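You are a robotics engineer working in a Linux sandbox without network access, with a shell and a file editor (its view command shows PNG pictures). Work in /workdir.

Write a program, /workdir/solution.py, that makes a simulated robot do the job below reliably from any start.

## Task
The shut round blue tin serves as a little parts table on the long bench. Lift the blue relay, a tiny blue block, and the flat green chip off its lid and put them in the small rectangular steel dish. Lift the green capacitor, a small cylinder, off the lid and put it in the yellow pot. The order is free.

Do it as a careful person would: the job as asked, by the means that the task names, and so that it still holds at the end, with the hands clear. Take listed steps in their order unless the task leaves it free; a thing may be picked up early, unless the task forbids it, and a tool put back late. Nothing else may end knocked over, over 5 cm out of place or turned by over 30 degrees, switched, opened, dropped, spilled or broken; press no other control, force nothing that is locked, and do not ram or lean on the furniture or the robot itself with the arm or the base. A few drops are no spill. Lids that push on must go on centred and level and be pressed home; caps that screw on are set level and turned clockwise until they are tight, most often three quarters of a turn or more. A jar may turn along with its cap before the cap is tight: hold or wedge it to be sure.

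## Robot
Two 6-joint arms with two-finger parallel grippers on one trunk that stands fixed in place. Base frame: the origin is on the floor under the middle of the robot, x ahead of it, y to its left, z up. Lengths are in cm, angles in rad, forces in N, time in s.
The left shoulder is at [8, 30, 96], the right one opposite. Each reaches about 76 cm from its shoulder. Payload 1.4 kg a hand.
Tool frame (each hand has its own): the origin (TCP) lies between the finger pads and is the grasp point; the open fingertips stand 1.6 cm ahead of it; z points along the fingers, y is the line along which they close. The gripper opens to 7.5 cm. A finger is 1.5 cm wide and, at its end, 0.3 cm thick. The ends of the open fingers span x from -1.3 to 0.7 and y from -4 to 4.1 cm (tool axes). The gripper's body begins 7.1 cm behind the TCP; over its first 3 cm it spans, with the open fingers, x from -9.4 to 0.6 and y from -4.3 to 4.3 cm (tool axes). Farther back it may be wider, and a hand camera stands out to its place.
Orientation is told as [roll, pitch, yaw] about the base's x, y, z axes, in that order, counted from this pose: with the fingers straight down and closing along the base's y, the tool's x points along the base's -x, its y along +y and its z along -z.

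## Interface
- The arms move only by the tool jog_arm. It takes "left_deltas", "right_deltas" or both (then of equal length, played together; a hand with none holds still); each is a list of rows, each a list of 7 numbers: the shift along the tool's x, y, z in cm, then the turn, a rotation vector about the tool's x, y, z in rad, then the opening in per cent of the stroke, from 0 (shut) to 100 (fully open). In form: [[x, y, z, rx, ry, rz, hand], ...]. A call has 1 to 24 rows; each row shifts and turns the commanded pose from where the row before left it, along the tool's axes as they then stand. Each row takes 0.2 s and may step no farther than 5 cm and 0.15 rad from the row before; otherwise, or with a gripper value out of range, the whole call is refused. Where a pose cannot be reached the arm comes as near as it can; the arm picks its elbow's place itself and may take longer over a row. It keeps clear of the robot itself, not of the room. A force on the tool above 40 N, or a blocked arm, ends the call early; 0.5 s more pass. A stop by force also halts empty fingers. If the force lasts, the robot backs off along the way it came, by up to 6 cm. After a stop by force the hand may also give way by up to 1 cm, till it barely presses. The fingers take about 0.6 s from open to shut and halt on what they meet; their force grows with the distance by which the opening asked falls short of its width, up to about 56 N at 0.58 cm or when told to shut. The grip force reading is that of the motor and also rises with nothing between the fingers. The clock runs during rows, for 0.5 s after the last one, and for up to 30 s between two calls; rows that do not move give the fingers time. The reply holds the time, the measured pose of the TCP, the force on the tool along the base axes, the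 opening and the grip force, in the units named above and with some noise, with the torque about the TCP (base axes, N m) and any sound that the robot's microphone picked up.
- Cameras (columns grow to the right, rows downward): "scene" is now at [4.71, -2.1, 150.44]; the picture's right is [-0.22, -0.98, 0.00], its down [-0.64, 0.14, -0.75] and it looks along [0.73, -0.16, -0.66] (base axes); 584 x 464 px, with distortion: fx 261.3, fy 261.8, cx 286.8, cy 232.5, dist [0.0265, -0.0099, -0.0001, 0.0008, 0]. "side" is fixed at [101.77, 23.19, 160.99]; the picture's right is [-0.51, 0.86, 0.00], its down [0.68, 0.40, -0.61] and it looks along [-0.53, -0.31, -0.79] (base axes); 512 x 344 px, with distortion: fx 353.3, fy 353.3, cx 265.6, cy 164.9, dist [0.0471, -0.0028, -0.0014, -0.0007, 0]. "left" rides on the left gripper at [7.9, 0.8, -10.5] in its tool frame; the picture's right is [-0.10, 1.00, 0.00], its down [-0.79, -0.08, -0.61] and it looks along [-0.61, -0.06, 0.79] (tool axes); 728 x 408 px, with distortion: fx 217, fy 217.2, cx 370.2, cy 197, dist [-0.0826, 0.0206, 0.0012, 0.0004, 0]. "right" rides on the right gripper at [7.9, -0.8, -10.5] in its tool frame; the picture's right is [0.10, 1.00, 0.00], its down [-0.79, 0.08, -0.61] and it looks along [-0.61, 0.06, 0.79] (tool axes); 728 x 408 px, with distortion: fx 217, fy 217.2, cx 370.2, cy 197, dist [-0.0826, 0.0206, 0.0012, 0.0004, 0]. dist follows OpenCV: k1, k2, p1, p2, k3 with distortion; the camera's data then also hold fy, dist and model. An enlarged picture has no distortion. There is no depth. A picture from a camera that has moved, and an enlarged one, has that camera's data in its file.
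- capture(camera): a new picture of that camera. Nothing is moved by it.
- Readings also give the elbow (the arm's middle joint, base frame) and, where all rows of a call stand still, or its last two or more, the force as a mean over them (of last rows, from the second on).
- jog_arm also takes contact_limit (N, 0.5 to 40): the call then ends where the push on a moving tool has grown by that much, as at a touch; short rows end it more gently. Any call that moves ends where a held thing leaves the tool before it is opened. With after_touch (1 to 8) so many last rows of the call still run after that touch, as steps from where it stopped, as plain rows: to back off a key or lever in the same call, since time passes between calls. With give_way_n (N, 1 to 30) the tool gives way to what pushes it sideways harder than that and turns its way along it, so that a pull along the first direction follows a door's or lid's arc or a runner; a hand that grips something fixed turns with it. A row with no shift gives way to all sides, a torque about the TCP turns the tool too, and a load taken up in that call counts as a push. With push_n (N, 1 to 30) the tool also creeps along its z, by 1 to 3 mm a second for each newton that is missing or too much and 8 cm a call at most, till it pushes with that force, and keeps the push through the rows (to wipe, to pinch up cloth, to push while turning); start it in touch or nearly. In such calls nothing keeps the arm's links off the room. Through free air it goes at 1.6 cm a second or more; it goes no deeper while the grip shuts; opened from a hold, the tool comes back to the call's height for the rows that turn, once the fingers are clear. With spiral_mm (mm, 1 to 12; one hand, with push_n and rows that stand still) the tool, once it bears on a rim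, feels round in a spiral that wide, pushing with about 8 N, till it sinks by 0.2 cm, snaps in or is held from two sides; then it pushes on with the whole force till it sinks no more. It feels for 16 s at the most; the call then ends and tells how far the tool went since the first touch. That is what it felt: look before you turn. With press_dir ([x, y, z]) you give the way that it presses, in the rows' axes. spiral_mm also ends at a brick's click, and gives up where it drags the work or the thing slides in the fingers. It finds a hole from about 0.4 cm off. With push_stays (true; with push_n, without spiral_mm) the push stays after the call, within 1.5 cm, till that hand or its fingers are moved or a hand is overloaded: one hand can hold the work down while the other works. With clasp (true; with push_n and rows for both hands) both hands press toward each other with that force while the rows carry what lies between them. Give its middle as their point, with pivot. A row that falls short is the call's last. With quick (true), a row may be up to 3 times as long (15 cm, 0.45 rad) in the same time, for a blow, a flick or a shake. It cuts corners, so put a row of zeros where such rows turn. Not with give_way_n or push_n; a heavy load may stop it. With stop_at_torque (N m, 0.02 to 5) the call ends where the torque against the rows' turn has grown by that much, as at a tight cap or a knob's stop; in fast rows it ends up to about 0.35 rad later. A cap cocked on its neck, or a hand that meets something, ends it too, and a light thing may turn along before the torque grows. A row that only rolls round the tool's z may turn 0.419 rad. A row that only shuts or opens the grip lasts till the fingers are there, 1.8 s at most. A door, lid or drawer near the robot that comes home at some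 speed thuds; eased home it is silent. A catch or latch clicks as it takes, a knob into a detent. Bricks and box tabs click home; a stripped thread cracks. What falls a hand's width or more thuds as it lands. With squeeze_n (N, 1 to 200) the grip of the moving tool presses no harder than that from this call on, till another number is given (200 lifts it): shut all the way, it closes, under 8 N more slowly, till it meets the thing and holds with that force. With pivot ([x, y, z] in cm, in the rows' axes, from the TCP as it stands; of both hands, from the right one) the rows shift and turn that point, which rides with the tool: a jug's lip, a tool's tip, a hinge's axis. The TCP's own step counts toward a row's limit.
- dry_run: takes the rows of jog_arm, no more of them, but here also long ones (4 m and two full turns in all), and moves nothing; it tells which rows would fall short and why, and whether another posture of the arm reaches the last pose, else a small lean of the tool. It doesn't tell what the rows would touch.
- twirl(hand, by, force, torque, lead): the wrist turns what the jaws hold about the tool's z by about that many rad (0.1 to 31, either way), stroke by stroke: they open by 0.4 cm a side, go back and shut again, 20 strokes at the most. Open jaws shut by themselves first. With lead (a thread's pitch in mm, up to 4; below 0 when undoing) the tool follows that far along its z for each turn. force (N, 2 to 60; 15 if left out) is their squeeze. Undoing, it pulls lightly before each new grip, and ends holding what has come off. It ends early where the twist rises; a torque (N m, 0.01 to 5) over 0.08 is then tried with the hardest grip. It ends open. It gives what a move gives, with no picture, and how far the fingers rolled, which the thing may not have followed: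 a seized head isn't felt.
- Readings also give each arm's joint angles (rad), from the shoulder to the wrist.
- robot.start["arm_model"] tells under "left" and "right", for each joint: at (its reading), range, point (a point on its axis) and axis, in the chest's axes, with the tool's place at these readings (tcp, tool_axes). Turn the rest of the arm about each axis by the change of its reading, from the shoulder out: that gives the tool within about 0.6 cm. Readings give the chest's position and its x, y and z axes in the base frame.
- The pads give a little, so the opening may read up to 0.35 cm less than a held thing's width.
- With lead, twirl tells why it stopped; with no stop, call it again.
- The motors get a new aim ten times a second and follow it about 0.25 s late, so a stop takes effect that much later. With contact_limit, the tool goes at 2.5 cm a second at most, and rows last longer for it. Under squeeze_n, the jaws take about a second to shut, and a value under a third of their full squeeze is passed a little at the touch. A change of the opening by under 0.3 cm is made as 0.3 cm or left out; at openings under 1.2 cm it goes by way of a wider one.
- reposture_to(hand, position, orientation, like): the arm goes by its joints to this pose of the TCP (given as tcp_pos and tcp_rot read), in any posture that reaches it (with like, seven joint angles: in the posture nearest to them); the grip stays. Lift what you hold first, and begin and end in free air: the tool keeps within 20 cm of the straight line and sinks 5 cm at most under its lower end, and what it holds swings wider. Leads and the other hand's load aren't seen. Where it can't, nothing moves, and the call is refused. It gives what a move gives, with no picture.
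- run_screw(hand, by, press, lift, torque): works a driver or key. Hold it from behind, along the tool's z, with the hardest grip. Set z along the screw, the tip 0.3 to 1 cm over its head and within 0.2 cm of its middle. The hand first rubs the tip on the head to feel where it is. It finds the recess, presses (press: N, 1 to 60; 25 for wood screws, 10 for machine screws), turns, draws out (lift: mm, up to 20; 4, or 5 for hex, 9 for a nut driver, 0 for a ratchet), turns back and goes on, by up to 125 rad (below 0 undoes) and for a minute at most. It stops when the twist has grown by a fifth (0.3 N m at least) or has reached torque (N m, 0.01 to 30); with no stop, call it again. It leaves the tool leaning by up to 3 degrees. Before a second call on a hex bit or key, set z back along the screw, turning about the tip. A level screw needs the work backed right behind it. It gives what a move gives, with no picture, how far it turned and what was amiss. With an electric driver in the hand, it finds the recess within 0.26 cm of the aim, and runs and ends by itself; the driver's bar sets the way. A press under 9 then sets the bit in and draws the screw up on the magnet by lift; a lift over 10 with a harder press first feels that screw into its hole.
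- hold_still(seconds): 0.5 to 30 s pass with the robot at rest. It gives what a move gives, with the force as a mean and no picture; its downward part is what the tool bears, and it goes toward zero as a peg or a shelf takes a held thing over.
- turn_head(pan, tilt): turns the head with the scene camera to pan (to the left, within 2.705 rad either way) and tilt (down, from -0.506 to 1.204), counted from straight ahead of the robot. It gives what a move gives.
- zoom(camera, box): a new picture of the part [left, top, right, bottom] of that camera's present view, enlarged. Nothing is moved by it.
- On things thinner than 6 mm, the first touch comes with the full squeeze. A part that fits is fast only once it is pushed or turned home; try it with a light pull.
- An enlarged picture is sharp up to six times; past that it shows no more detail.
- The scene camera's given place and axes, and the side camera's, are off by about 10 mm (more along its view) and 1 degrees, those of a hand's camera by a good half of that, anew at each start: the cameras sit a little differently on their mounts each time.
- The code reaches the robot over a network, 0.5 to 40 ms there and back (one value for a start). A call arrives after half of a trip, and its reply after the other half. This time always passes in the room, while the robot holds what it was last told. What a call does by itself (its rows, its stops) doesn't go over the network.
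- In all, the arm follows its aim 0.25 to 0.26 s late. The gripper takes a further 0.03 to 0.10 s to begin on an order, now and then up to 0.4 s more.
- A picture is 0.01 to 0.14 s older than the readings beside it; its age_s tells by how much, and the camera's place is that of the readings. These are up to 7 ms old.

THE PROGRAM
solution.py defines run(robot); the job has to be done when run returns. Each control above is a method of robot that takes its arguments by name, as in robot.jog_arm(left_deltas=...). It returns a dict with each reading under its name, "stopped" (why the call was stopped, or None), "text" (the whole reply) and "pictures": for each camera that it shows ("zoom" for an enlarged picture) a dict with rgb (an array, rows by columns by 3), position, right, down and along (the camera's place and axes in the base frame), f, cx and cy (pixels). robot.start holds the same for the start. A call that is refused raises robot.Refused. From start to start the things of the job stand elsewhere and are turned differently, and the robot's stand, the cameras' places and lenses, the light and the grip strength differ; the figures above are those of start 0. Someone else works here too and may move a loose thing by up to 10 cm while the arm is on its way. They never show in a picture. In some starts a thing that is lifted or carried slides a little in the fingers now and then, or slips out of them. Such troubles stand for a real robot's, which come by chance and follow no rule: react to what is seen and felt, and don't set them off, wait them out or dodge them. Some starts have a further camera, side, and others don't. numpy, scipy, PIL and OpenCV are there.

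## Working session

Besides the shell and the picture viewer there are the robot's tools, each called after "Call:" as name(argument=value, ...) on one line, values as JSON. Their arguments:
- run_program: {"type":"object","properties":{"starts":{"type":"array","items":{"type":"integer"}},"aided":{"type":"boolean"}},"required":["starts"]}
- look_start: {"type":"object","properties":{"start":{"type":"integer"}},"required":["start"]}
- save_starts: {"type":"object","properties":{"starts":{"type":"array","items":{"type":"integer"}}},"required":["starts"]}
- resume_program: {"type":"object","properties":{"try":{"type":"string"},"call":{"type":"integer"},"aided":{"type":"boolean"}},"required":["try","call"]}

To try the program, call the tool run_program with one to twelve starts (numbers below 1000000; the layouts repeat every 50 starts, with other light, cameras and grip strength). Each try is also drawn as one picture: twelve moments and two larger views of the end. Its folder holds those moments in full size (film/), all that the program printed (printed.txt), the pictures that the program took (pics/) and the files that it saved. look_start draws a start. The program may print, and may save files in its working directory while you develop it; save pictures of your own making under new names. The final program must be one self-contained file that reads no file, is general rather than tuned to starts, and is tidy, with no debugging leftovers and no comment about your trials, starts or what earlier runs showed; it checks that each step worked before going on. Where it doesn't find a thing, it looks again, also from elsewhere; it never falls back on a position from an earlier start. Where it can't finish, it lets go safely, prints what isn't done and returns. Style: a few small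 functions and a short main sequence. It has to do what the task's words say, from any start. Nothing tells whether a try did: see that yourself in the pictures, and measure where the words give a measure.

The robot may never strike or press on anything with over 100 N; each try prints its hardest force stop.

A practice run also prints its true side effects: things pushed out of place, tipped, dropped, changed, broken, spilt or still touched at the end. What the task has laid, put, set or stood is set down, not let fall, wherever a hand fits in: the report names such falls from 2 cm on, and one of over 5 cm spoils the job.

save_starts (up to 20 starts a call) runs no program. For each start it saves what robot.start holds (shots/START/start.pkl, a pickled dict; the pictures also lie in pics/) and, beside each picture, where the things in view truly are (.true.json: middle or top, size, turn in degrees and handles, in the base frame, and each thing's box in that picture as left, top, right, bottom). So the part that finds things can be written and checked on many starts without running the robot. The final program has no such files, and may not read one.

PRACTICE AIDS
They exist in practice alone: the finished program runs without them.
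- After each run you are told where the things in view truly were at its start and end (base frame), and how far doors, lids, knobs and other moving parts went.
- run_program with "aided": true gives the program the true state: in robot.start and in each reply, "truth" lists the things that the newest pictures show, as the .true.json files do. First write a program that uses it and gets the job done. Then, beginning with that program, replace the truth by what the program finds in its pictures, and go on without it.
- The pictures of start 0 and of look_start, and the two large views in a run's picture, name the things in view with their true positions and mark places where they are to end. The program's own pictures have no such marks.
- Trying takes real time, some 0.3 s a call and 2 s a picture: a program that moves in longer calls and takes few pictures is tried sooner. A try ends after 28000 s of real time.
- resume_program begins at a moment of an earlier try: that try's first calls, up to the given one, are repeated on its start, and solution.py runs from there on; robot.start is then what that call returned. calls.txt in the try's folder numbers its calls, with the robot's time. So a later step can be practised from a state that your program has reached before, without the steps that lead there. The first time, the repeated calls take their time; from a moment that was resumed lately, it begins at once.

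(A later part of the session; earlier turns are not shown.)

```bash
cd /workdir && cat mk.sh && wc -l src/*.py && cat src/a_see.py
```

```text
#!/bin/sh
cd /workdir; if [ "$1" = final ]; then cat src/a_see.py src/b_act.py > solution.py; else cat src/a_see.py src/b_act.py src/z_dev.py > solution.py; fi; python -c "import solution"; wc -l solution.py
  288 src/a_see.py
  500 src/b_act.py
   96 src/z_dev.py
   29 src/z_drop.py
  913 total
"""Moves the relay and the chip from the tin's lid to the dish, and the capacitor to the pot.

The head camera makes a map of the bench. A hand finds its own place in that map from the tin's
outline, and homes in on its target with its own camera. Lengths are in cm, angles in rad.
"""
from collections import namedtuple
from itertools import product

import cv2
import numpy as np
from numpy.linalg import norm
from scipy.spatial.transform import Rotation

UP = np.array([0.0, 0.0, 1.0])
FLAT = np.array([1.0, 1.0, 0.0])
DOWN = np.diag([-1.0, 1.0, -1.0])       # tool axes with the fingers straight down
TIP = np.array([0.6, 0.0, 1.6])         # between the fingertips' leading corners, in tool axes


class Trouble(Exception):
    """A step did not work."""


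def unit(v):
    return v / norm(v, axis=-1, keepdims=True)


def turn(vector):
    return Rotation.from_rotvec(vector).as_matrix()


def block(length, width, low, high):
    return np.array(list(product((-length / 2, length / 2), (-width / 2, width / 2), (low, high))))


def drum(*profile):
    angles = np.linspace(0, 2 * np.pi, 60, endpoint=False)
    return np.array([(r * np.cos(a), r * np.sin(a), z) for r, z in profile for a in angles])


# ---------------------------------------------------------------- the things

# One way in which a thing can rest: its size, and the points that span its coloured outline.
Form = namedtuple("Form", "size points round wall", defaults=(False, 0))
CAN = drum((0.76, 0), (0.76, 2.55), (0.6, 2.7))
RIM = block(10, 8, 1.75, 1.8)
# The dish's outer walls show only where they mirror something light: none, one or all of them.
LIT_WALLS = [[], *(RIM[:, :2] > 0).T, *(RIM[:, :2] < 0).T, range(8)]
FORMS = {
    "tin": [Form((20.2, 20.2, 8.8), np.array([drum((9.8, 0), (9.8, 3), (9.8, 7.1)),
                                              drum((10.1, 7.1), (10.1, 8.4), (5, 8.8))]), True)],
    "dish": [Form((10, 8, 1.8), np.vstack([RIM, RIM[lit] * FLAT]), wall=0.3) for lit in LIT_WALLS],
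    "pot": [Form((7.6, 7.6, 10), drum((3.4, 0), (3.8, 10)), True, 0.35)],
    "chip": [Form((2.8, 2.2, 0.9), block(2.84, 2.24, 0.5, 0.66))],
    "relay": [Form(size, block(*size[:2], 0, size[2]))
              for size in ((2.7, 1.55, 1.95), (2.7, 1.95, 1.55), (1.95, 1.55, 2.7))],
    "capacitor": [Form((1.5, 1.5, 2.8), CAN, True),
                  Form((2.7, 1.5, 1.5), CAN[:, ::-1] + (-1.35, 0, 0.74))],
}
KNOB = Form((2.4, 2.4, 10.5), None, True)
VESSELS = ("tin", "dish", "pot")
GOALS = {"chip": "dish", "relay": "dish", "capacitor": "pot"}
# The share of its outline that a picture has to bear out, and the share that ends a search.
GOOD_FIT = {"tin": 0.6, "dish": 0.72, "pot": 0.65, "chip": 0.62, "relay": 0.6, "capacitor": 0.62}
SURE_FIT = 0.8
STEEP = 0.3     # sine of the flattest line of sight that still tells where a thing is


class Thing(namedtuple("Thing", "form foot yaw")):
    """A form that stands at a place in the map."""

    def placed(self, points):
        return self.foot + points @ turn(UP * self.yaw).T

    def beside(self, points):
        """How far points lie outside the footprint; below zero inside it."""
        corner = self.form.size[0] / 2 * self.form.round
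        local = (points - self.foot) @ turn(UP * self.yaw)
        over = abs(local[..., :2]) - np.array(self.form.size[:2]) / 2 + corner
        return norm(np.maximum(over, 0), axis=-1) + np.minimum(over.max(-1), 0) - corner

    def distance(self, points):
        side, wall = self.beside(points), self.form.wall
        if wall:
            side = abs(side + wall / 2) - wall / 2
        return np.maximum(side, points[..., 2] - self.foot[2] - self.form.size[2])


def ground(scene, points):
    """The points, brought down onto the domed lid or the bench."""
    inside = -scene["tin"].beside(points)
    height = scene["tin"].foot[2] + np.where(inside > 0, 8.45 + 0.07 * inside, 0)
    return points * FLAT + height[..., None] * UP


# ---------------------------------------------------------------- seeing

class View:
    """An undistorted picture, with its camera's place in the map."""

    def __init__(self, picture):
        self.rgb = cv2.GaussianBlur(picture["rgb"].astype(np.float32), (0, 0), 0.8)
        self.eye = np.array(picture["position"], float)
        self.axes = np.column_stack([picture["right"], picture["down"], picture["along"]])
        self.f, self.middle = picture["f"], np.array([picture["cx"], picture["cy"]])
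        self.hidden = np.zeros(self.rgb.shape[:2], np.uint8)
        self.doubt = 0.3        # how far the camera's height above the ground may be off

    def project(self, points):
        local = (points - self.eye) @ self.axes
        pixels = self.middle + self.f * local[..., :2] / np.maximum(local[..., 2:], 0.5)
        return pixels.astype(np.float32)

    def ray(self, pixel):
        return self.axes @ np.append((pixel - self.middle) / self.f, 1)

    def sample(self, image, grid):
        return cv2.remap(image, self.project(grid), None, cv2.INTER_LINEAR, borderValue=np.nan)

    def cover(self, mask, points):
        corners = cv2.convexHull(self.project(points.reshape(-1, 3)))
        return cv2.fillConvexPoly(mask, corners.astype(np.int32), 1)

    def share_inside(self, image, points):
        """The share of a body's unhidden silhouette that the image marks; 0 if it is cut off."""
        pixels = self.project(points)
        if (pixels < 0).any() or (pixels > image.shape[::-1]).any():
            return 0
        inside = image[self.cover(np.zeros_like(self.hidden), points) > 0]
        return (inside > 0.1).sum() / max(np.isfinite(inside).sum(), 1)

    def outline(self, points, count=100):
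        """Spots spread over the silhouette of one or more convex bodies, and outward normals."""
        if points.ndim == 3:
            spots, normals = np.hstack([self.outline(body, count) for body in points])
            hulls = [cv2.convexHull(self.project(body)) for body in points]
            outer = [all(cv2.pointPolygonTest(hull, pixel, True) < 0.5 for hull in hulls)
                     for pixel in self.project(spots).tolist()]
            return spots[outer], normals[outer]
        ring = points[cv2.convexHull(self.project(points), returnPoints=False)[:, 0]]
        edges = np.roll(ring, -1, axis=0) - ring
        ends = np.append(0, np.cumsum(norm(edges, axis=1)))
        where = np.interp((np.arange(count) + 0.5) / count * ends[-1], ends, np.arange(len(ends)))
        k = where.astype(int)
        spots = ring[k] + edges[k] * (where - k)[:, None]
        return spots, unit(np.cross(edges[k], spots - self.eye))


def opened(mask, size=3):
    return cv2.morphologyEx(np.uint8(mask), cv2.MORPH_OPEN, np.ones((size, size)))


def blobs(mask):
    found = cv2.findContours(mask.astype(np.uint8), cv2.RETR_EXTERNAL, cv2.CHAIN_APPROX_NONE)[0]
    return sorted(found, key=cv2.contourArea, reverse=True)


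def green_part(view, name, print_size):
    """The flat chip, which is lit from above, or the capacitor with its golden top, filled in."""
    r, g, b = view.rgb.transpose(2, 0, 1)
    green = opened((g > 1.15 * b) & (g > 1.3 * r + 5) | (g > 0.75 * b) & (g > 1.7 * r + 8))
    if name == "chip":
        green &= cv2.GaussianBlur(green * np.sign(r - 0.08 * g - 5), (0, 0), len(print_size)) > 0
    else:
        gold = opened((r > 1.3 * b) & (g > 1.15 * b) & (b > 0.38 * g))
        green |= gold & cv2.dilate(green, print_size, iterations=5)
    image = np.zeros_like(r)
    for blob in blobs(cv2.morphologyEx(green, cv2.MORPH_CLOSE, np.ones((3, 3)))):
        cv2.fillConvexPoly(image, cv2.convexHull(blob), 1)
    return image


def likeness(view, name, near, backdrop=0.38):
    """An image that steps down, by about one or more, at the edge of the named thing."""
    r, g, b = view.rgb.transpose(2, 0, 1)
    blueness = (b - r) / (b + r + 8)
    print_size = np.ones((2 * int(0.22 * view.f / norm(near - view.eye)) + 3,) * 2)
    if name == "tin":
        image = np.clip((b - r - 15) / 40, 0, 1.5)
    elif name == "pot":
        image = np.float32((np.minimum(r, g) - b > 40) & (b < 0.45 * g))
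    elif name == "dish":
        image = 2.5 * np.log(view.rgb.min(2) + 10)
    elif name == "relay":
        deep_blue = np.minimum(blueness, 3 * (b - g) / (b + g + 8)) * (b > 30)
        image = (deep_blue - backdrop).clip(0) / 0.11
    else:
        image = green_part(view, name, print_size) * ((b < 1.4 * g) | (blueness < 0.27))
    image = cv2.morphologyEx(image, cv2.MORPH_CLOSE, print_size)
    return np.where(view.hidden, np.nan, cv2.GaussianBlur(image, (0, 0), 0.7)).astype(np.float32)


def edge_offsets(view, image, spots, normals, reach, grain):
    """How far along its normal each spot lies from an edge; which have one; which are in sight."""
    offsets = grain * np.arange(-reach - 1, reach + 1.1, 0.5)
    profile = view.sample(image, spots[:, None] + offsets[:, None] * normals[:, None])
    step, offsets = profile[:, :-4] - profile[:, 4:], offsets[2:-2]
    in_sight = np.isfinite(step[:, 2 * reach])
    step = np.nan_to_num(step).clip(0)
    best = np.argmax(np.tanh(2 * step) * np.exp(-(offsets / reach / grain) ** 2 / 2), axis=1)
    peak = step ** 2 * (abs(offsets - offsets[best, None]) < 2.1 * grain)
    return peak @ offsets / (peak.sum(1) + 1e-9), in_sight & (peak.max(1) > 0.2), in_sight


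def fit(view, image, points, pivot, spread, reach, least=0.4):
    """Shifts and turns a body about a pivot, within about `spread`, onto the image's edges.

    Gives the shift, the turn and the share of its outline that the edges bear out. Of the
    outline, what is in sight counts, but no less than the share `least`.
    """
    cloud = points.reshape(-1, 3)
    pixel = norm(cloud.mean(0) - view.eye) / view.f
    grain = max(0.09 if np.ptp(cloud[:, 0]) < 5 else 0.13, 1.2 * pixel)
    stiffness, change = np.diag((3 * grain / np.array(spread)) ** 2), np.zeros(6)
    for width in np.ceil(np.geomspace(max(reach / grain, 3), 3, 7)).astype(int):
        centre = pivot + change[:3]
        spots, normals = view.outline(centre + (points - pivot) @ turn(change[3:]).T)
        miss, found, in_sight = edge_offsets(view, image, spots, normals, width, grain)
        slopes, update = np.hstack([normals, np.cross(spots - centre, normals)]), np.zeros(6)
        for _ in range(3):
            weighted = slopes.T * found / (1 + ((miss - slopes @ update) / grain / width * 3) ** 2)
            update = np.linalg.solve(weighted @ slopes + stiffness,
                                     weighted @ miss - stiffness @ change)
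        change += update
    agree = found * np.exp(-((miss - slopes @ update) / grain) ** 2 / 2)
    score = agree.sum() / max(in_sight.sum(), least * len(spots))
    return change[:3], change[3:], score - 0.01 * norm(change / spread) ** 2


def find_tin(view):
    """The tin, anywhere in the picture, or None."""
    form, tries = FORMS["tin"][0], [(GOOD_FIT["tin"], None)]
    image = likeness(view, "tin", view.eye + 80 * view.axes[:, 2])
    for blob in blobs(image > 0.8)[:4]:
        left, top, width, height = cv2.boundingRect(blob)
        ray = view.ray(np.array([left + width / 2, top + height / 2]))
        foot = view.eye + ray * view.f * form.size[0] / width - UP * form.size[2] / 2
        if norm(foot - view.eye) < 130:
            shift, _, score = fit(view, image, foot + form.points, foot, [8] * 3 + [0.005] * 3, 3)
            tries.append((score, Thing(form, foot + shift, 0.0)))
    return max(tries, key=lambda t: t[0])[1]


def clues(view, scene, name, near):
    """The likeness of a thing on the bench, and the places where a blob of its size stands out."""
    tin, size = scene["tin"], FORMS[name][0].size
    on_lid = tin.beside(near) < 0
    image = likeness(view, name, near, 0.38 if on_lid else 0.15)
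    if name == "relay":     # the tin's shaded wall is as deep a blue
        wall = view.cover(np.zeros_like(view.hidden), tin.placed(drum((10.1, -0.3), (10.4, 8.4))))
        lid = view.cover(np.zeros_like(view.hidden), tin.placed(drum((9.9, 8.5))))
        image[wall > on_lid * lid] = np.nan
    steps = np.arange(-45, 45, size[1] / 4)
    grid = ground(scene, tin.foot + np.dstack(np.meshgrid(steps, steps, [0])))
    seen = view.sample(image, grid + UP * size[2] / 2)
    valid = np.isfinite(seen)
    inner, outer = (cv2.GaussianBlur(np.nan_to_num(seen), (0, 0), s)
                    / (cv2.GaussianBlur(valid * 1.0, (0, 0), s) + 1e-3) for s in (1.5, 5))
    rays = unit(grid + UP * size[2] / 2 - view.eye)
    valid &= rays[..., 2] < -STEEP
    if name in GOALS:
        over_lid = view.eye + rays * (tin.foot[2] + 7.5 - view.eye[2]) / rays[..., 2:]
        valid &= (tin.beside(grid) < 0) | (tin.beside(over_lid) > 0)
        valid &= np.min([scene[k].beside(grid) for k in VESSELS], axis=0) < 14
    if name == "capacitor" and "chip" in scene:     # the chip is as green
        valid &= scene["chip"].beside(grid) > 1.5
    peak = (inner - outer) * valid
    tops = (peak == cv2.dilate(peak, np.ones((5, 5)))) & (peak > 0.12)
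    return image, list(grid[tops][np.argsort(-peak[tops])[:4]])


def find(view, scene, name, spot):
    """How well the named thing fits the picture at or round a spot, and where it rests."""
    (image, feet), width = clues(view, scene, name, spot), FORMS[name][0].size[1]
    best = (0, None)
    for rank, form in enumerate(FORMS[name]):
        spread = [width, width, view.doubt, 0.05, 0.05, 0.001 if form.round else 0.5]
        for foot, yaw in product([spot, *feet], [0] if form.round else np.arange(0, 3, np.pi / 6)):
            shift, twist, score = fit(view, image, Thing(form, foot, yaw).placed(form.points), foot,
                                      spread, 0.45 * width, 0.5 if name == "pot" else 0.75)
            thing = Thing(form, foot + shift, yaw + twist[2])
            if score > best[0] and abs(ground(scene, thing.foot) - foot)[2] < 1:
                if name in GOALS:
                    score *= min(1, view.share_inside(image, thing.placed(form.points)) / 0.9) ** 2
                best = max(best, (score - 0.08 * (rank > 0), thing), key=lambda t: t[0])
        if best[0] > SURE_FIT:
            break
    return best
```

```bash
cd /workdir && cat src/b_act.py && cat src/z_dev.py && cat ev2.sh
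```

```text
class Camera:
    """One of the robot's cameras, which takes enlarged pictures."""

    def __init__(self, robot, name):
        self.robot, self.name = robot, name
        self.frame = View(robot.start["pictures"][name])

    def view(self, centre=None, radius=0.0):
        """A new picture of all that it sees, or of the ball round a point of the map."""
        size = np.array(self.frame.rgb.shape[1::-1])
        low, high = size * 0, size
        if centre is not None:
            half = max(self.frame.f * radius / norm(centre - self.frame.eye), size.min() / 12)
            middle = self.frame.project(centre).clip(half / 2, size - half / 2)
            low, high = np.maximum(middle - half, 0), np.minimum(middle + half, size)
        reply = self.robot.zoom(camera=self.name, box=[float(v) for v in (*low, *high)])
        return self.locate(View(reply["pictures"]["zoom"]))

    def locate(self, view):
        self.frame.eye, self.frame.axes = view.eye, view.axes
        return view

    def seek(self, wide, scene, name):
        """Looks closely where a thing was, then at likely spots of a wide picture, and maps it."""
        size = FORMS[name][0].size
        known = [scene[name].foot] if name in scene else []
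        best, found = GOOD_FIT[name], None
        for spot in known + clues(wide, scene, name, scene["tin"].foot)[1]:
            if best < SURE_FIT and unit(wide.eye - spot)[2] > STEEP:
                view = self.view(spot + UP * size[2] / 2, max(size) + 1.5)
                view.doubt = wide.doubt
                score, thing = find(view, scene, name, spot)
                if thing and known:     # it takes better proof that a thing has moved
                    score += 0.08 if norm(thing.foot - known[0]) < 3.5 else -0.08
                if score > best:
                    best, found = score, thing
                    if known and norm(thing.foot - known[0]) < 0.6:
                        break
        if found:
            scene[name] = found
        return bool(found)


# ---------------------------------------------------------------- the hands

Pose = namedtuple("Pose", "tip axes")
# A finger's sections in tool axes (z, x of its back, thickness), and the rest of the hand.
FINGER = np.array([(-7.1, -9.4, 2.6), (-5.5, -9.4, 2.4), (-0.7, -2.8, 0.6), (1.6, -0.6, 0.3)])
PALM = np.array([*product((-9.4, -6, -2.5, 1.5), (-5, -2.5, 0, 2.5, 5), (-7.1, -10)),
                 *product((4, 6.5, 9), (-2, 0, 2), (-9.7,)),
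                 *product((10.2,), (-2, 0, 2), (-11.3,))]) - TIP
NOTHING = np.zeros((0, 3))


def finger(side, gap):
    """Points on the left (1) or right (-1) finger, from the tip."""
    levels = [*np.arange(1.6, -3, -0.6), -3.5, -4.5, -5.5, -7.1]
    return np.array([(x, side * (gap / 2 + y), z) for z in levels
                     for x in np.linspace(0.6, np.interp(z, FINGER[:, 0], FINGER[:, 1]), 4)
                     for y in (0, np.interp(z, FINGER[:, 0], FINGER[:, 2]))]) - TIP


def orientation(heading, tilt):
    """Tool axes with the fingers leaning by `tilt` from straight down toward `heading`."""
    return Rotation.from_euler("ZY", np.stack([heading, -tilt], -1)).as_matrix() @ DOWN


def tilt_of(axes):
    return np.arccos(-axes[..., 2, 2])


def raised(axes, angle):
    """The tool axes with that much more tilt."""
    return axes @ turn(np.multiply.outer(angle, (0, -1, 0)))


def angle_between(a, b):
    return np.arccos(np.clip(((a * b).sum((-1, -2)) - 1) / 2, -1, 1))


class Hand(Camera):
    """An arm with its gripper and camera. Poses are those of the fingertips in the map."""

    def __init__(self, robot, side):
        super().__init__(robot, side)
        self.reply, self.opening, self.load = robot.start, 7.5, NOTHING
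        self.shift, self.twist = np.zeros(3), np.eye(3)     # from the readings to the map
        self.aim = tip, axes = self.reading()
        self.mount = Pose(axes.T @ (self.frame.eye - tip), axes.T @ self.frame.axes)
        model = robot.start["arm_model"][side]
        joints = np.array(model["point"]) + robot.start["chest position"]
        roll = np.array(model["axis"][6])
        wrist = joints[6] + roll * ((joints[5] - joints[6]) @ roll)
        self.shoulder = np.append(joints[0, :2], joints[1, 2])
        self.links = norm(np.diff([self.shoulder, *joints[[1, 3, 4]], wrist], axis=0), axis=1)
        self.wrist = axes.T @ (wrist - tip)
        self.outward = np.sign(self.shoulder[1])

    def reading(self):
        axes = Rotation.from_euler("xyz", self.reply[self.name + "_tcp_rot"]).as_matrix() @ DOWN
        return Pose(self.reply[self.name + "_tcp_pos"] + axes @ TIP, axes)

    def pose(self):
        tip, axes = self.reading()
        return Pose(tip + self.shift, self.twist @ axes)

    def gap(self):
        return self.reply[self.name + "_finger_gap"]

    def holds(self):
        return len(self.load) > 0

    def slack(self, tips, axes):
        """How far poses lie within the arm's stretch and the range of its wrist."""
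        offset, upper, fore, neck = self.links
        axes = self.twist.T @ axes
        wrist = tips - self.shift + axes @ self.wrist - self.shoulder
        out = unit(wrist * FLAT)
        pitch = np.arctan2(axes[:, 2, 2], (axes[:, :, 2] * out).sum(1))
        far = (wrist * out).sum(1) - offset - neck * np.cos(pitch)
        high = wrist[:, 2] - neck * np.sin(pitch)
        span = np.hypot(far, high)
        elbow = np.arccos(np.clip((span ** 2 + fore ** 2 - upper ** 2) / (2 * span * fore), -1, 1))
        bend = np.arctan2(high, far) - elbow - pitch
        unrolled = out * np.sin(pitch)[:, None] - UP * np.cos(pitch)[:, None]
        roll = np.arccos(np.clip((axes[:, :, 0] * unrolled).sum(1), -1, 1))
        return np.min([upper + fore - span, 15 * (1.75 - bend), 15 * (2.05 - roll)], axis=0)

    def within_reach(self, tip, axes):
        """The pose, with the fingers raised as far as it takes to reach it."""
        choices = raised(axes, np.arange(0, 0.4, 0.03))
        return Pose(tip, choices[np.argmax(np.minimum(self.slack(tip, choices), 1.2))])

    def jog(self, rows, **options):
        for first in range(0, len(rows), 24):
            deltas = [[*map(float, row), self.opening / 0.075] for row in rows[first:first + 24]]
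            self.reply = self.robot.jog_arm(**{self.name + "_deltas": deltas}, **options)
            fault = self.reply["stopped"] or "out of reach" * ("out of reach" in self.reply["text"])
            if fault:
                self.aim = self.reading()
            if self.holds() and self.gap() < 0.6:
                self.load, fault = NOTHING, "it slipped out of the fingers"
            if fault:
                raise Trouble(fault)

    def grip(self, opening):
        self.opening, self.load = opening, NOTHING
        self.jog([np.zeros(6)], squeeze_n=12)

    def move(self, *poses, step=2.0):
        """Goes through the poses along straight lines."""
        rows = []
        for tip, axes in poses:
            start, goal = self.aim, Pose(tip - self.shift, self.twist.T @ axes)
            swing = Rotation.from_matrix(start.axes.T @ goal.axes).as_rotvec()
            count = int(max(norm(goal.tip - start.tip) / step, norm(swing) / 0.08)) + 1
            for share in np.linspace(0, 1, count + 1)[1:]:
                to = Pose(start.tip + share * (goal.tip - start.tip),
                          start.axes @ turn(share * swing))
                stride = self.aim.axes.T @ (to.tip - to.axes @ TIP - self.aim.tip) + TIP
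                rows.append(np.append(stride, swing / count))
                self.aim = to
        self.jog(rows)

    def lag(self):
        return self.reading().tip - self.aim.tip

    def nudge(self, tip, axes, step=2.0):
        """A short move that allows for how far the soft arm now trails its command."""
        self.move(Pose(tip - self.lag(), axes), step=step)

    def travel(self, scene, goal):
        """Goes up, across above everything on the bench, and down."""
        here = Pose(self.aim.tip + self.shift, self.twist @ self.aim.axes)
        body = np.vstack([PALM, self.load, np.zeros(3)])
        cruise = scene["tin"].foot[2] + 13.3 - min((body @ p.axes[2]).min() for p in (here, goal))
        above = [(p.tip * FLAT + UP * max(p.tip[2], cruise), p.axes) for p in (here, goal)]
        self.move(*(self.within_reach(*pose) for pose in (*above, goal)))

    def parked(self):
        tip = self.shoulder + (28, 4.5 * self.outward, 6)
        return Pose(tip + self.shift, self.twist @ orientation(0.14 * self.outward, 0.35))

    def locate(self, view=None):
        """Sets a picture's camera where the hand is, and masks the fingers and their load."""
        tip, axes = self.pose()
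        self.frame.eye, self.frame.axes = tip + axes @ self.mount.tip, axes @ self.mount.axes
        if view:
            view.eye, view.axes = self.frame.eye, self.frame.axes
            for part in filter(len, (finger(1, self.gap()), finger(-1, self.gap()), self.load)):
                view.cover(view.hidden, tip + part @ axes.T)
            view.hidden = cv2.dilate(view.hidden, np.ones((5, 5)))
        return view

    def view(self, centre=None, radius=0.0):
        self.locate()
        return super().view(centre, radius)

    def calibrate(self):
        """Finds the fingertips in the hand's own camera: they alone stay dark as it turns."""
        self.opening, lightest = 5.0, 0
        for count, heading in enumerate((-0.2, -0.35, -0.5, -0.1, -0.6, -0.3)):
            axes = orientation(heading * self.outward, 0.95 - 0.06 * count)
            self.move(Pose(self.shoulder + (34, 0, 8), axes))
            tip, axes = self.pose()
            view = self.view(tip, 3.3)
            lightest = np.maximum(lightest, view.rgb.mean(2))
            dark = opened(lightest < 0.4 * np.percentile(lightest, 75), 5)
            shapes = [b[:, 0] for b in blobs(dark) if b[:, 0, 1].max() == len(dark) - 1][:2]
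            rays = [view.ray(s[s[:, 1] <= s[:, 1].min() + 1].mean(0) - (0, 1.5))
                    for s in sorted(shapes, key=lambda s: s[:, 0].mean())]
            if len(rays) == 2 and count >= 2:
                depths, miss = np.linalg.lstsq(np.column_stack([-rays[0], rays[1]]),
                                               axes[:, 1] * (self.gap() + 0.3), rcond=None)[:2]
                eye = -axes.T @ (depths @ rays) / 2
                if miss[0] < 0.15 ** 2 and norm(eye - self.mount.tip) < 3.5:
                    self.mount = Pose(eye, self.mount.axes)
                    return
        raise Trouble(f"the {self.name} camera doesn't make out its fingertips")

    def survey(self, scene):
        """A wide picture, from which the hand finds its own place if it shows the tin."""
        tin, view = scene["tin"], self.view()
        image, spread = likeness(view, "tin", tin.foot), [1.5, 1.5, 1.5, 0.06, 0.06, 0.001]
        shift, twist, score = fit(view, image, tin.placed(tin.form.points), self.pose().tip,
                                  spread, 4)
        view.doubt = 1.0
        if score > GOOD_FIT["tin"]:
            self.shift, self.twist = self.shift - shift @ turn(twist), turn(-twist) @ self.twist
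            view.doubt = 0.25
        return self.locate(view)

    def look(self, scene, target):
        """Maps the target and the parts near it anew; tells whether the target was seen."""
        wide = self.survey(scene)
        seen = target == "tin" or self.seek(wide, scene, target)
        for name in [part for part in GOALS if part in scene and part != target]:
            if norm(scene[name].foot - scene[target].foot) < 13:
                self.seek(wide, scene, name)
        return seen


# ---------------------------------------------------------------- planning

TILTS = np.radians(np.arange(10, 83, 4))
HEADINGS = np.radians(np.arange(-150, 151, 10))
Plan = namedtuple("Plan", "tip axes opening merit")


def clearance(scene, tips, axes, body):
    """The least distance from the hand to anything but the ground that its fingers come down on."""
    points = tips[:, None] + body @ axes.transpose(0, 2, 1)
    lifted = points.copy()
    touching = norm(body, axis=-1) < 6
    lifted[..., 2] = np.maximum(points[..., 2], np.where(touching, tips[:, 2:] + 2, 0))
    things = [t for name, t in scene.items() if name != "tin"] + [scene["tin"]._replace(form=KNOB)]
    return np.min([*(thing.distance(points) for thing in things), scene["tin"].distance(lifted),
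                   lifted[..., 2] - scene["tin"].foot[2]], axis=(0, 2))


def best_plan(hand, scene, tips, axes, openings, costs):
    """Of many poses, the one that is within reach, has most room and is least trouble; or None."""
    slack = np.minimum(hand.slack(tips, axes), hand.slack(tips + 6 * UP, axes))
    here = hand.pose()
    merits = (0.15 * np.minimum(slack, 2.5) - costs - 0.6 * abs(tilt_of(axes) - 0.4)
              - 0.8 * angle_between(axes, here.axes) - 0.08 * norm(tips - here.tip, axis=1))
    plans = []
    for opening in np.unique(openings):
        body = np.vstack([finger(1, opening), finger(-1, opening), PALM, hand.load])
        order = np.flatnonzero((openings == opening) & (slack > 1.2))
        order = order[np.argsort(-merits[order])]
        for ks in np.split(order, (2000, 4000, 6000, 8000))[:-1]:
            plans += [Plan(tips[k], axes[k], opening, merits[k] + 3 * min(room, 1.0))
                      for k, room in zip(ks, clearance(scene, tips[ks], axes[ks], body))
                      if room > 0.25]
            if plans:
                break
    return max(plans, key=lambda plan: plan.merit, default=None)


def plan_grasp(hand, scene, name):
    """Fingertips on the ground to both sides of the part, best with the pads across its width."""
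    part = scene[name]
    length, width, _ = part.form.size
    sides = HEADINGS if part.form.round else np.arange(4) * np.pi / 2
    skews = [0] if part.form.round else [0, -0.2, 0.2, -0.4, 0.4]
    side, skew, tilt, spare = np.array(list(product(sides, skews, TILTS, (1, 1.5, 2, 2.6)))).T
    excess = (length - width) * abs(np.sin(side)).round()
    axes = orientation(part.yaw + side + skew, tilt)
    tips = part.foot + unit(axes[:, :, 2] * FLAT) * (1.2 * tilt[:, None] - 1)
    costs = 2.5 * abs(skew) + 0.1 * spare + 2 * excess
    return best_plan(hand, scene, tips, axes, width + excess + spare, costs)


def plan_release(hand, scene, target):
    """Where to let go: at one end of the dish, down in the pot's mouth, or on the lid."""
    if target == "dish":
        ends, across = (-3.1, -2.7, -2.2, -1.6, 1.6, 2.2, 2.7, 3.1), (-2, -1, 0, 1, 2)
        spots = [((x, y, 0.3 + gap), 0.3 * abs(abs(x) - 2.2) + 0.15 * y ** 2 + 3 * gap)
                 for x, y, gap in product(ends, across, (0, 1))]
    elif target == "pot":
        out = unit((scene["pot"].foot - hand.shoulder) * FLAT)
        spots = [(out * ahead + UP * (9 - dip), 0.2 * ahead - 0.3 * dip)
                 for ahead, dip in product((0, 0.6, 1.2), range(-1, 5))]
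    else:
        spots = [((x, y, 8.8), 0.1 * x) for x, y in product((-6, -3), (-5, -2.5, 0, 2.5, 5))]
    k, headings, tilts = np.array(list(product(range(len(spots)), HEADINGS, TILTS))).T
    places, costs = (np.array(column, float)[k.astype(int)] for column in zip(*spots))
    axes = orientation(headings, tilts)
    held = np.vstack([hand.load, np.zeros(3)]) @ axes.transpose(0, 2, 1)
    tips = scene[target].placed(places) - held.mean(1) * FLAT - held[..., 2:].min(1) * UP
    costs += abs(headings) * (target == "tin")
    opening = hand.gap() + 0.8 if hand.holds() else 3.0
    return best_plan(hand, scene, tips, axes, np.full(len(tips), opening), costs)


# ---------------------------------------------------------------- the job

def overlook(hand, scene, target, plan):
    """Looks at the target from well above it, and if need be from farther back."""
    axes = raised(plan.axes, min(0.9 - tilt_of(plan.axes), 0))
    for back, height in ((9, 15), (17, 16), (24, 21)):
        foot = (plan.tip + back * axes[:, 2] / axes[2, 2]) * FLAT
        hand.travel(scene, Pose(foot + UP * (scene["tin"].foot[2] + height), axes))
        if hand.look(scene, target):
            return
    raise Trouble(f"the {hand.name} hand doesn't see the {target}")


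def home_in(hand, scene, target, planner):
    """Brings the hand to hover over its goal, looking and planning anew after each move."""
    seen = hovering = False
    for step in range(8):
        plan, here, thing = planner(hand, scene, target), hand.pose(), scene[target]
        if plan is None:
            raise Trouble(f"the {hand.name} hand has no clear way to the {target}")
        if not hand.holds():
            hand.opening = plan.opening
        if not seen:
            overlook(hand, scene, target, plan)
            seen, hovering = True, False
            continue
        clear = thing.form.size[2] + 1.5 + 2 * hand.holds()
        above = max(clear, 8.5 - plan.axes[2] @ hand.mount.tip)     # the camera has to see it
        hover = plan.tip * FLAT + UP * max(thing.foot[2] + above, plan.tip[2] + 1)
        miss, swing = norm((hover - here.tip) * FLAT), angle_between(plan.axes, here.axes)
        if hovering and miss < 0.3 * min(step, 4) and swing < 0.05 * step:
            return plan
        if hovering and miss < 1.2 and swing < 0.25:
            hand.nudge(hover, plan.axes)
        else:
            hand.travel(scene, Pose(hover, plan.axes))
        seen, hovering = hand.look(scene, target), True
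    raise Trouble(f"the {hand.name} hand doesn't settle over the {target}")


def lower(hand, plan, beyond):
    """Goes down in short steps, at most `beyond` past the plan, and eases off where it touches."""
    stalls = 0
    while (height := hand.pose().tip[2] - plan.tip[2]) > 0.3 - beyond:
        drop = 0.5 if stalls else np.clip(height - 0.2, 0.5, 1.2)
        hand.nudge(plan.tip + UP * (height - drop), plan.axes, step=0.4)
        stalls = stalls + 1 if hand.pose().tip[2] > plan.tip[2] + height - 0.4 * drop else 0
        if stalls and hand.lag()[2] > (2.0 if stalls == 1 else 1.25):
            hand.move(Pose(hand.pose().tip - hand.lag() * FLAT - 0.5 * UP, plan.axes))
            return


def pick(hand, scene, name):
    """Closes the fingers on a part; starts over if they don't get round its middle."""
    for _ in range(3):
        plan = home_in(hand, scene, name, plan_grasp)
        part = scene[name]
        length, width, height = part.form.size
        hand.grip(plan.opening)
        lower(hand, plan, 2.0)
        hand.seek(hand.survey(scene), scene, name)      # from so low, only sure sideways
        tip, axes = hand.pose()
        miss = (scene[name].foot - part.foot + plan.tip - tip) * FLAT
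        if abs(miss @ axes[:, 1]) < 0.7 and norm(miss) < 2.2 and tip[2] < part.foot[2] + 0.6:
            hand.grip(0)
            if width - 0.22 < hand.gap() < length + 0.9:
                corners = part.placed(block(length, width, 0, height))
                hand.load = (corners - tip) @ axes - (0, (part.foot - tip) @ axes[:, 1], 0)
                del scene[name]
                return
            hand.grip(plan.opening)
    raise Trouble(f"the fingers don't get round the {name}")


def put(hand, scene, name, target):
    """Sets the held part down, or lets it go as low as the hand fits."""
    plan = home_in(hand, scene, target, plan_release)
    fits = target != "pot" and plan.tip[2] + (PALM @ plan.axes[2]).min() > scene["tin"].foot[2] + 1
    lower(hand, plan, 2.0 if fits else 0.0)
    if hand.pose().tip[2] > plan.tip[2] + 1.9 and target != "tin":
        raise Trouble(f"something is in the way at the {target}")
    hand.grip(plan.opening)
    scene[name] = Thing(FORMS[name][0], scene["pot"].foot if target == "pot" else plan.tip, 0.0)


def attempt(step, *arguments):
    """Runs a step and tells whether it worked; prints why if it didn't."""
    try:
        step(*arguments)
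    except Trouble as why:
        print("Trouble:", why)
        return False
    return True


def park(hand, scene):
    if not attempt(hand.travel, scene, hand.parked()):
        hand.travel(scene, hand.parked())


def transfer(hand, scene, name):
    """Takes one part to its goal; failing that, sets it down on the lid or right below."""
    attempt(pick, hand, scene, name)
    for target in 2 * [GOALS[name]] + 3 * ["tin"]:
        if hand.holds():
            attempt(put, hand, scene, name, target)
    if hand.holds():
        tip, axes = hand.pose()
        attempt(lower, hand, Pose(ground(scene, tip), axes), 2.0)
        hand.grip(hand.gap() + 0.8)
    park(hand, scene)


def is_done(scene, name):
    return name in scene and scene[GOALS[name]].beside(scene[name].foot) < -0.6


def is_tucked_away(wide, scene, name):
    """Whether a part was put in the pot, which hides it, or in the dish, where its colour shows."""
    spots = clues(wide, scene, name, scene["tin"].foot)[1]
    shows = any(scene[GOALS[name]].beside(spot) < 0 for spot in spots)
    return is_done(scene, name) and (shows or GOALS[name] == "pot")


def map_vessels(head, scene):
    """Finds the tin, the dish and the pot; gives a wide picture of them."""
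    for pan in (0.0, 0.45, -0.45):
        head.robot.turn_head(pan=pan, tilt=0.88)
        tin = find_tin(head.view())
        wide = tin and head.view(tin.foot + (5, 0, 0), 35)
        if tin and (tin := find_tin(wide)):
            scene["tin"] = tin
            if head.seek(wide, scene, "dish") and head.seek(wide, scene, "pot"):
                return wide
    raise Trouble("the tin, the dish and the pot are not all in sight")


def map_bench(head, hands, scene):
    """Brings the whole map up to date. A part that the head misses is sought with the hands."""
    wide = map_vessels(head, scene)
    missing = [name for name in GOALS
               if not head.seek(wide, scene, name) and not is_tucked_away(wide, scene, name)]
    for hand in hands:
        if missing:
            lookout = scene["tin"].foot + (0, 17 * hand.outward, 18)
            attempt(hand.travel, scene, Pose(lookout, orientation(-0.8 * hand.outward, 0.6)))
            wide = hand.survey(scene)
            missing = [name for name in missing if not hand.seek(wide, scene, name)]
            park(hand, scene)
    for name in missing:
        scene.pop(name, None)


def next_move(hands, scene, tries):
    """A part still to be moved and a hand that can take it, best one that also reaches its goal."""
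    moves = []
    for hand, name in product(hands, GOALS):
        plan = name in scene and not is_done(scene, name) and plan_grasp(hand, scene, name)
        if plan and tries[name] < 4:
            onward = plan_release(hand, scene, GOALS[name])
            merit = plan.merit + (onward.merit if onward else -10) - 2 * tries[name]
            moves.append((merit - 2 * list(GOALS).index(name), hand, name))
    return max(moves, key=lambda move: move[0])[1:] if moves else None


def run(robot):
    head, hands = Camera(robot, "scene"), [Hand(robot, "left"), Hand(robot, "right")]
    scene, tries = {}, dict.fromkeys(GOALS, 0)
    try:
        for hand in hands:
            hand.calibrate()
            hand.move(hand.parked())
        map_bench(head, hands, scene)
        while move := next_move(hands, scene, tries):
            hand, name = move
            tries[name] += 1
            transfer(hand, scene, name)
            map_bench(head, hands, scene)
    except (Trouble, robot.Refused) as why:
        print("Stopped:", why)
    left = [name for name in GOALS if not is_done(scene, name)]
    print("Not done: " + ", ".join(left) if left else "All three parts are in place.")


# ================= development harness =================
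import pickle as _pk, time as _tm, builtins as _bi
np.set_printoptions(precision=2, suppress=True, linewidth=200)
_LOG, _TXT, _H = [], [], []
def _p(*a): _TXT.append(' '.join(map(str, a)))
def print(*a): _bi.print(f'#{_R.n}', *a); _p('>>>', *a)
_TN = {'tin': 'biscuit tin', 'dish': 'screw dish', 'pot': 'yellow pot', 'chip': 'memory chip', 'relay': 'relay', 'capacitor': 'bulged capacitor'}
def _ser(t): return None if t is None else (list(dict.fromkeys(f.size for fs in FORMS.values() for f in fs)).index(t.form.size), t.foot.copy(), float(t.yaw))
class _Proxy:
    def __init__(s, r): s.r = r; s.start = r.start; s.Refused = r.Refused; s.n = 0; s.truth = {}; s.shown = {}; s.note(r.start)
    def note(s, rep):
        for t in rep.get('truth', []):
            if t['name'] in _TN.values():
                o = s.shown.setdefault(t['name'], t)
                if norm(np.subtract(o['centre'], t['centre'])) > 0.25 and not (_H and _H[0].holds() and t['name'] not in ('biscuit tin', 'screw dish', 'yellow pot') and norm(np.subtract(t['centre'], _H[0].pose().tip)) < 4.5): _p(f'      TRUTH #{s.n}', t['name'], o['centre'], '->', t['centre'], 'yaw', t['yaw'], 'tilt', t['tilt']); s.shown[t['name']] = t
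                s.truth[t['name']] = t
    def __getattr__(s, k):
        def f(**a):
            rep = getattr(s.r, k)(**a); s.n += 1; s.note(rep)
            if k == 'zoom': s.pic = rep['pictures']['zoom']
            if rep.get('stopped') or 'reach' in rep.get('text', ''): _p('   !! call', s.n, k, rep.get('stopped'), [l for l in rep['text'].split('\n') if 'reach' in l or 'sound' in l.lower()])
            elif k == 'jog_arm' and any(w in rep['text'] for w in ('thud', 'click', 'heard', 'microph')): _p('   !! call', s.n, [l for l in rep['text'].split('\n') if any(w in l for w in ('thud', 'click', 'heard', 'microph'))])
            return rep
        return f
_view = Camera.view
def _v(self, *a):
    v = _view(self, *a); v.n = _R.n; v.pic = _R.pic['rgb']; return v
Camera.view = _v
def _entry(view, scene):
    if not hasattr(view, 'log'):
        view.log = dict(n=view.n, jpg=cv2.imencode('.png', view.pic[:, :, ::-1])[1], eye=view.eye.copy(), axes=view.axes.copy(), f=view.f, middle=view.middle, hidden=np.packbits(view.hidden), doubt=view.doubt,
                        scene={k: _ser(t) for k, t in scene.items()}, fits={}, truth=dict(_R.truth))
        _LOG.append(view.log)
    return view.log
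_find = find
def find(view, scene, name, spot):
    r = _find(view, scene, name, spot); e = _entry(view, scene)
    e['fits'][name] = (r[0], _ser(r[1])); e['spot'] = spot
    return r
_seek = Camera.seek
def _s(self, wide, scene, name):
    _entry(wide, scene); k = len(_LOG); old = scene.get(name); ok = _seek(self, wide, scene, name); t = scene.get(name)
    _p(f'      seek {name}', ' '.join(f"#{l['n']}:{l['fits'][name][0]:.2f}" for l in _LOG[k:]), 'NOT FOUND' if not ok else
       f'foot {t.foot} dz {(t.foot - ground(scene, t.foot))[2]:.2f} yaw {np.degrees(t.yaw):.0f} h {t.form.size[2]}' + (f' MOVED {norm(t.foot - old.foot):.1f}' if old and norm(t.foot - old.foot) > 0.8 else ''))
    return ok
Camera.seek = _s
_fit = fit
def fit(*a):
    global _last
    _last = _fit(*a); return _last
_sv = Hand.survey
def _l(self, scene):
    v = _sv(self, scene); _entry(v, scene)['fits']['tin'] = (_last[2], _ser(scene['tin']))
    _p(f'   #{_R.n} level {_last[2]:.2f} tip', self.pose().tip, 'lag', self.lag(), 'shift', self.shift, 'tw', np.degrees(Rotation.from_matrix(self.twist).as_rotvec())[:2], 'gap %.2f' % self.gap())
    return v
Hand.survey = _l
_home = home_in
def home_in(hand, scene, target, planner):
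    def pl(h, s, t):
        t0 = _tm.process_time(); p = planner(h, s, t)
        if p:
            body = np.vstack([finger(1, p.opening), finger(-1, p.opening), PALM, h.load])
            _p('      plan', p.tip, 'head %.0f tilt %.0f open %.1f room %.2f slack %.1f (%.1fs)' % (np.degrees(np.arctan2(p.axes[1, 2], p.axes[0, 2])), np.degrees(np.arccos(-p.axes[2, 2])), p.opening, clearance(s, p.tip[None], p.axes[None], body)[0], h.slack(p.tip[None], p.axes[None])[0], _tm.process_time() - t0))
        return p
    _p(' home_in', hand.name, target)
    return _home(hand, scene, target, pl)
_lower = lower
def lower(hand, plan, *a):
    j = hand.jog; rec = []
    def jj(rows, **o):
        j(rows, **o); rec.append((hand.pose().tip - plan.tip, hand.lag()[2], hand.reply[hand.name + '_ft_force'][2]))
    hand.jog = jj
    try: return _lower(hand, plan, *a)
    finally:
        del hand.jog
        if rec: _p(f'      lower #{_R.n}:', ' '.join(f'{d[2]:.2f}/{l:.2f}' for d, l, f in rec), 'end', rec[-1][0], 'Fmax %.1f' % max(f for d, l, f in rec))
_grip = Hand.grip
def _g(self, o):
    _H[:] = [self]; t = self.pose().tip; _grip(self, o); _p(f'   #{_R.n} grip {o:.2f} -> gap {self.gap():.2f} force', self.reply[self.name + '_grasp_force'], 'tip moved', self.pose().tip - t)
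Hand.grip = _g
_cal = Hand.calibrate
def _c(self):
    m = self.mount.tip; n = _R.n; _cal(self); _p('calibrated', self.name, self.mount.tip - m, 'calls', _R.n - n)
Hand.calibrate = _c
_map = map_bench
def map_bench(head, hands, scene):
    _p(f'#{_R.n} MAP'); _map(head, hands, scene); _p('      tin', scene['tin'].foot)
_run = run
def run(robot):
    global _R
    _R = _Proxy(robot); t0 = _tm.process_time()
    try: _run(_R)
    finally:
        _pk.dump(_LOG, open('views.pkl', 'wb')); print('cpu %.0f s' % (_tm.process_time() - t0)); open('log.txt', 'w').write('\n'.join(_TXT) + '\n')
#!/bin/sh
# notable events of a batch
for r in runs/$1_start*; do grep -E "!!|>>>|NOT FOUND|MOVED ([3-9]|1[0-9])" $r/log.txt | grep -v "cpu\|All three\|thud\|seek capacitor #[0-9]*:0.00 NOT" | cut -c1-150 | sed "s|^ *|${r#*start}: |"; done
```

```bash
cd /workdir && ./mk.sh && awk 'length>100' src/a_see.py src/b_act.py
```

```text
884 solution.py
```

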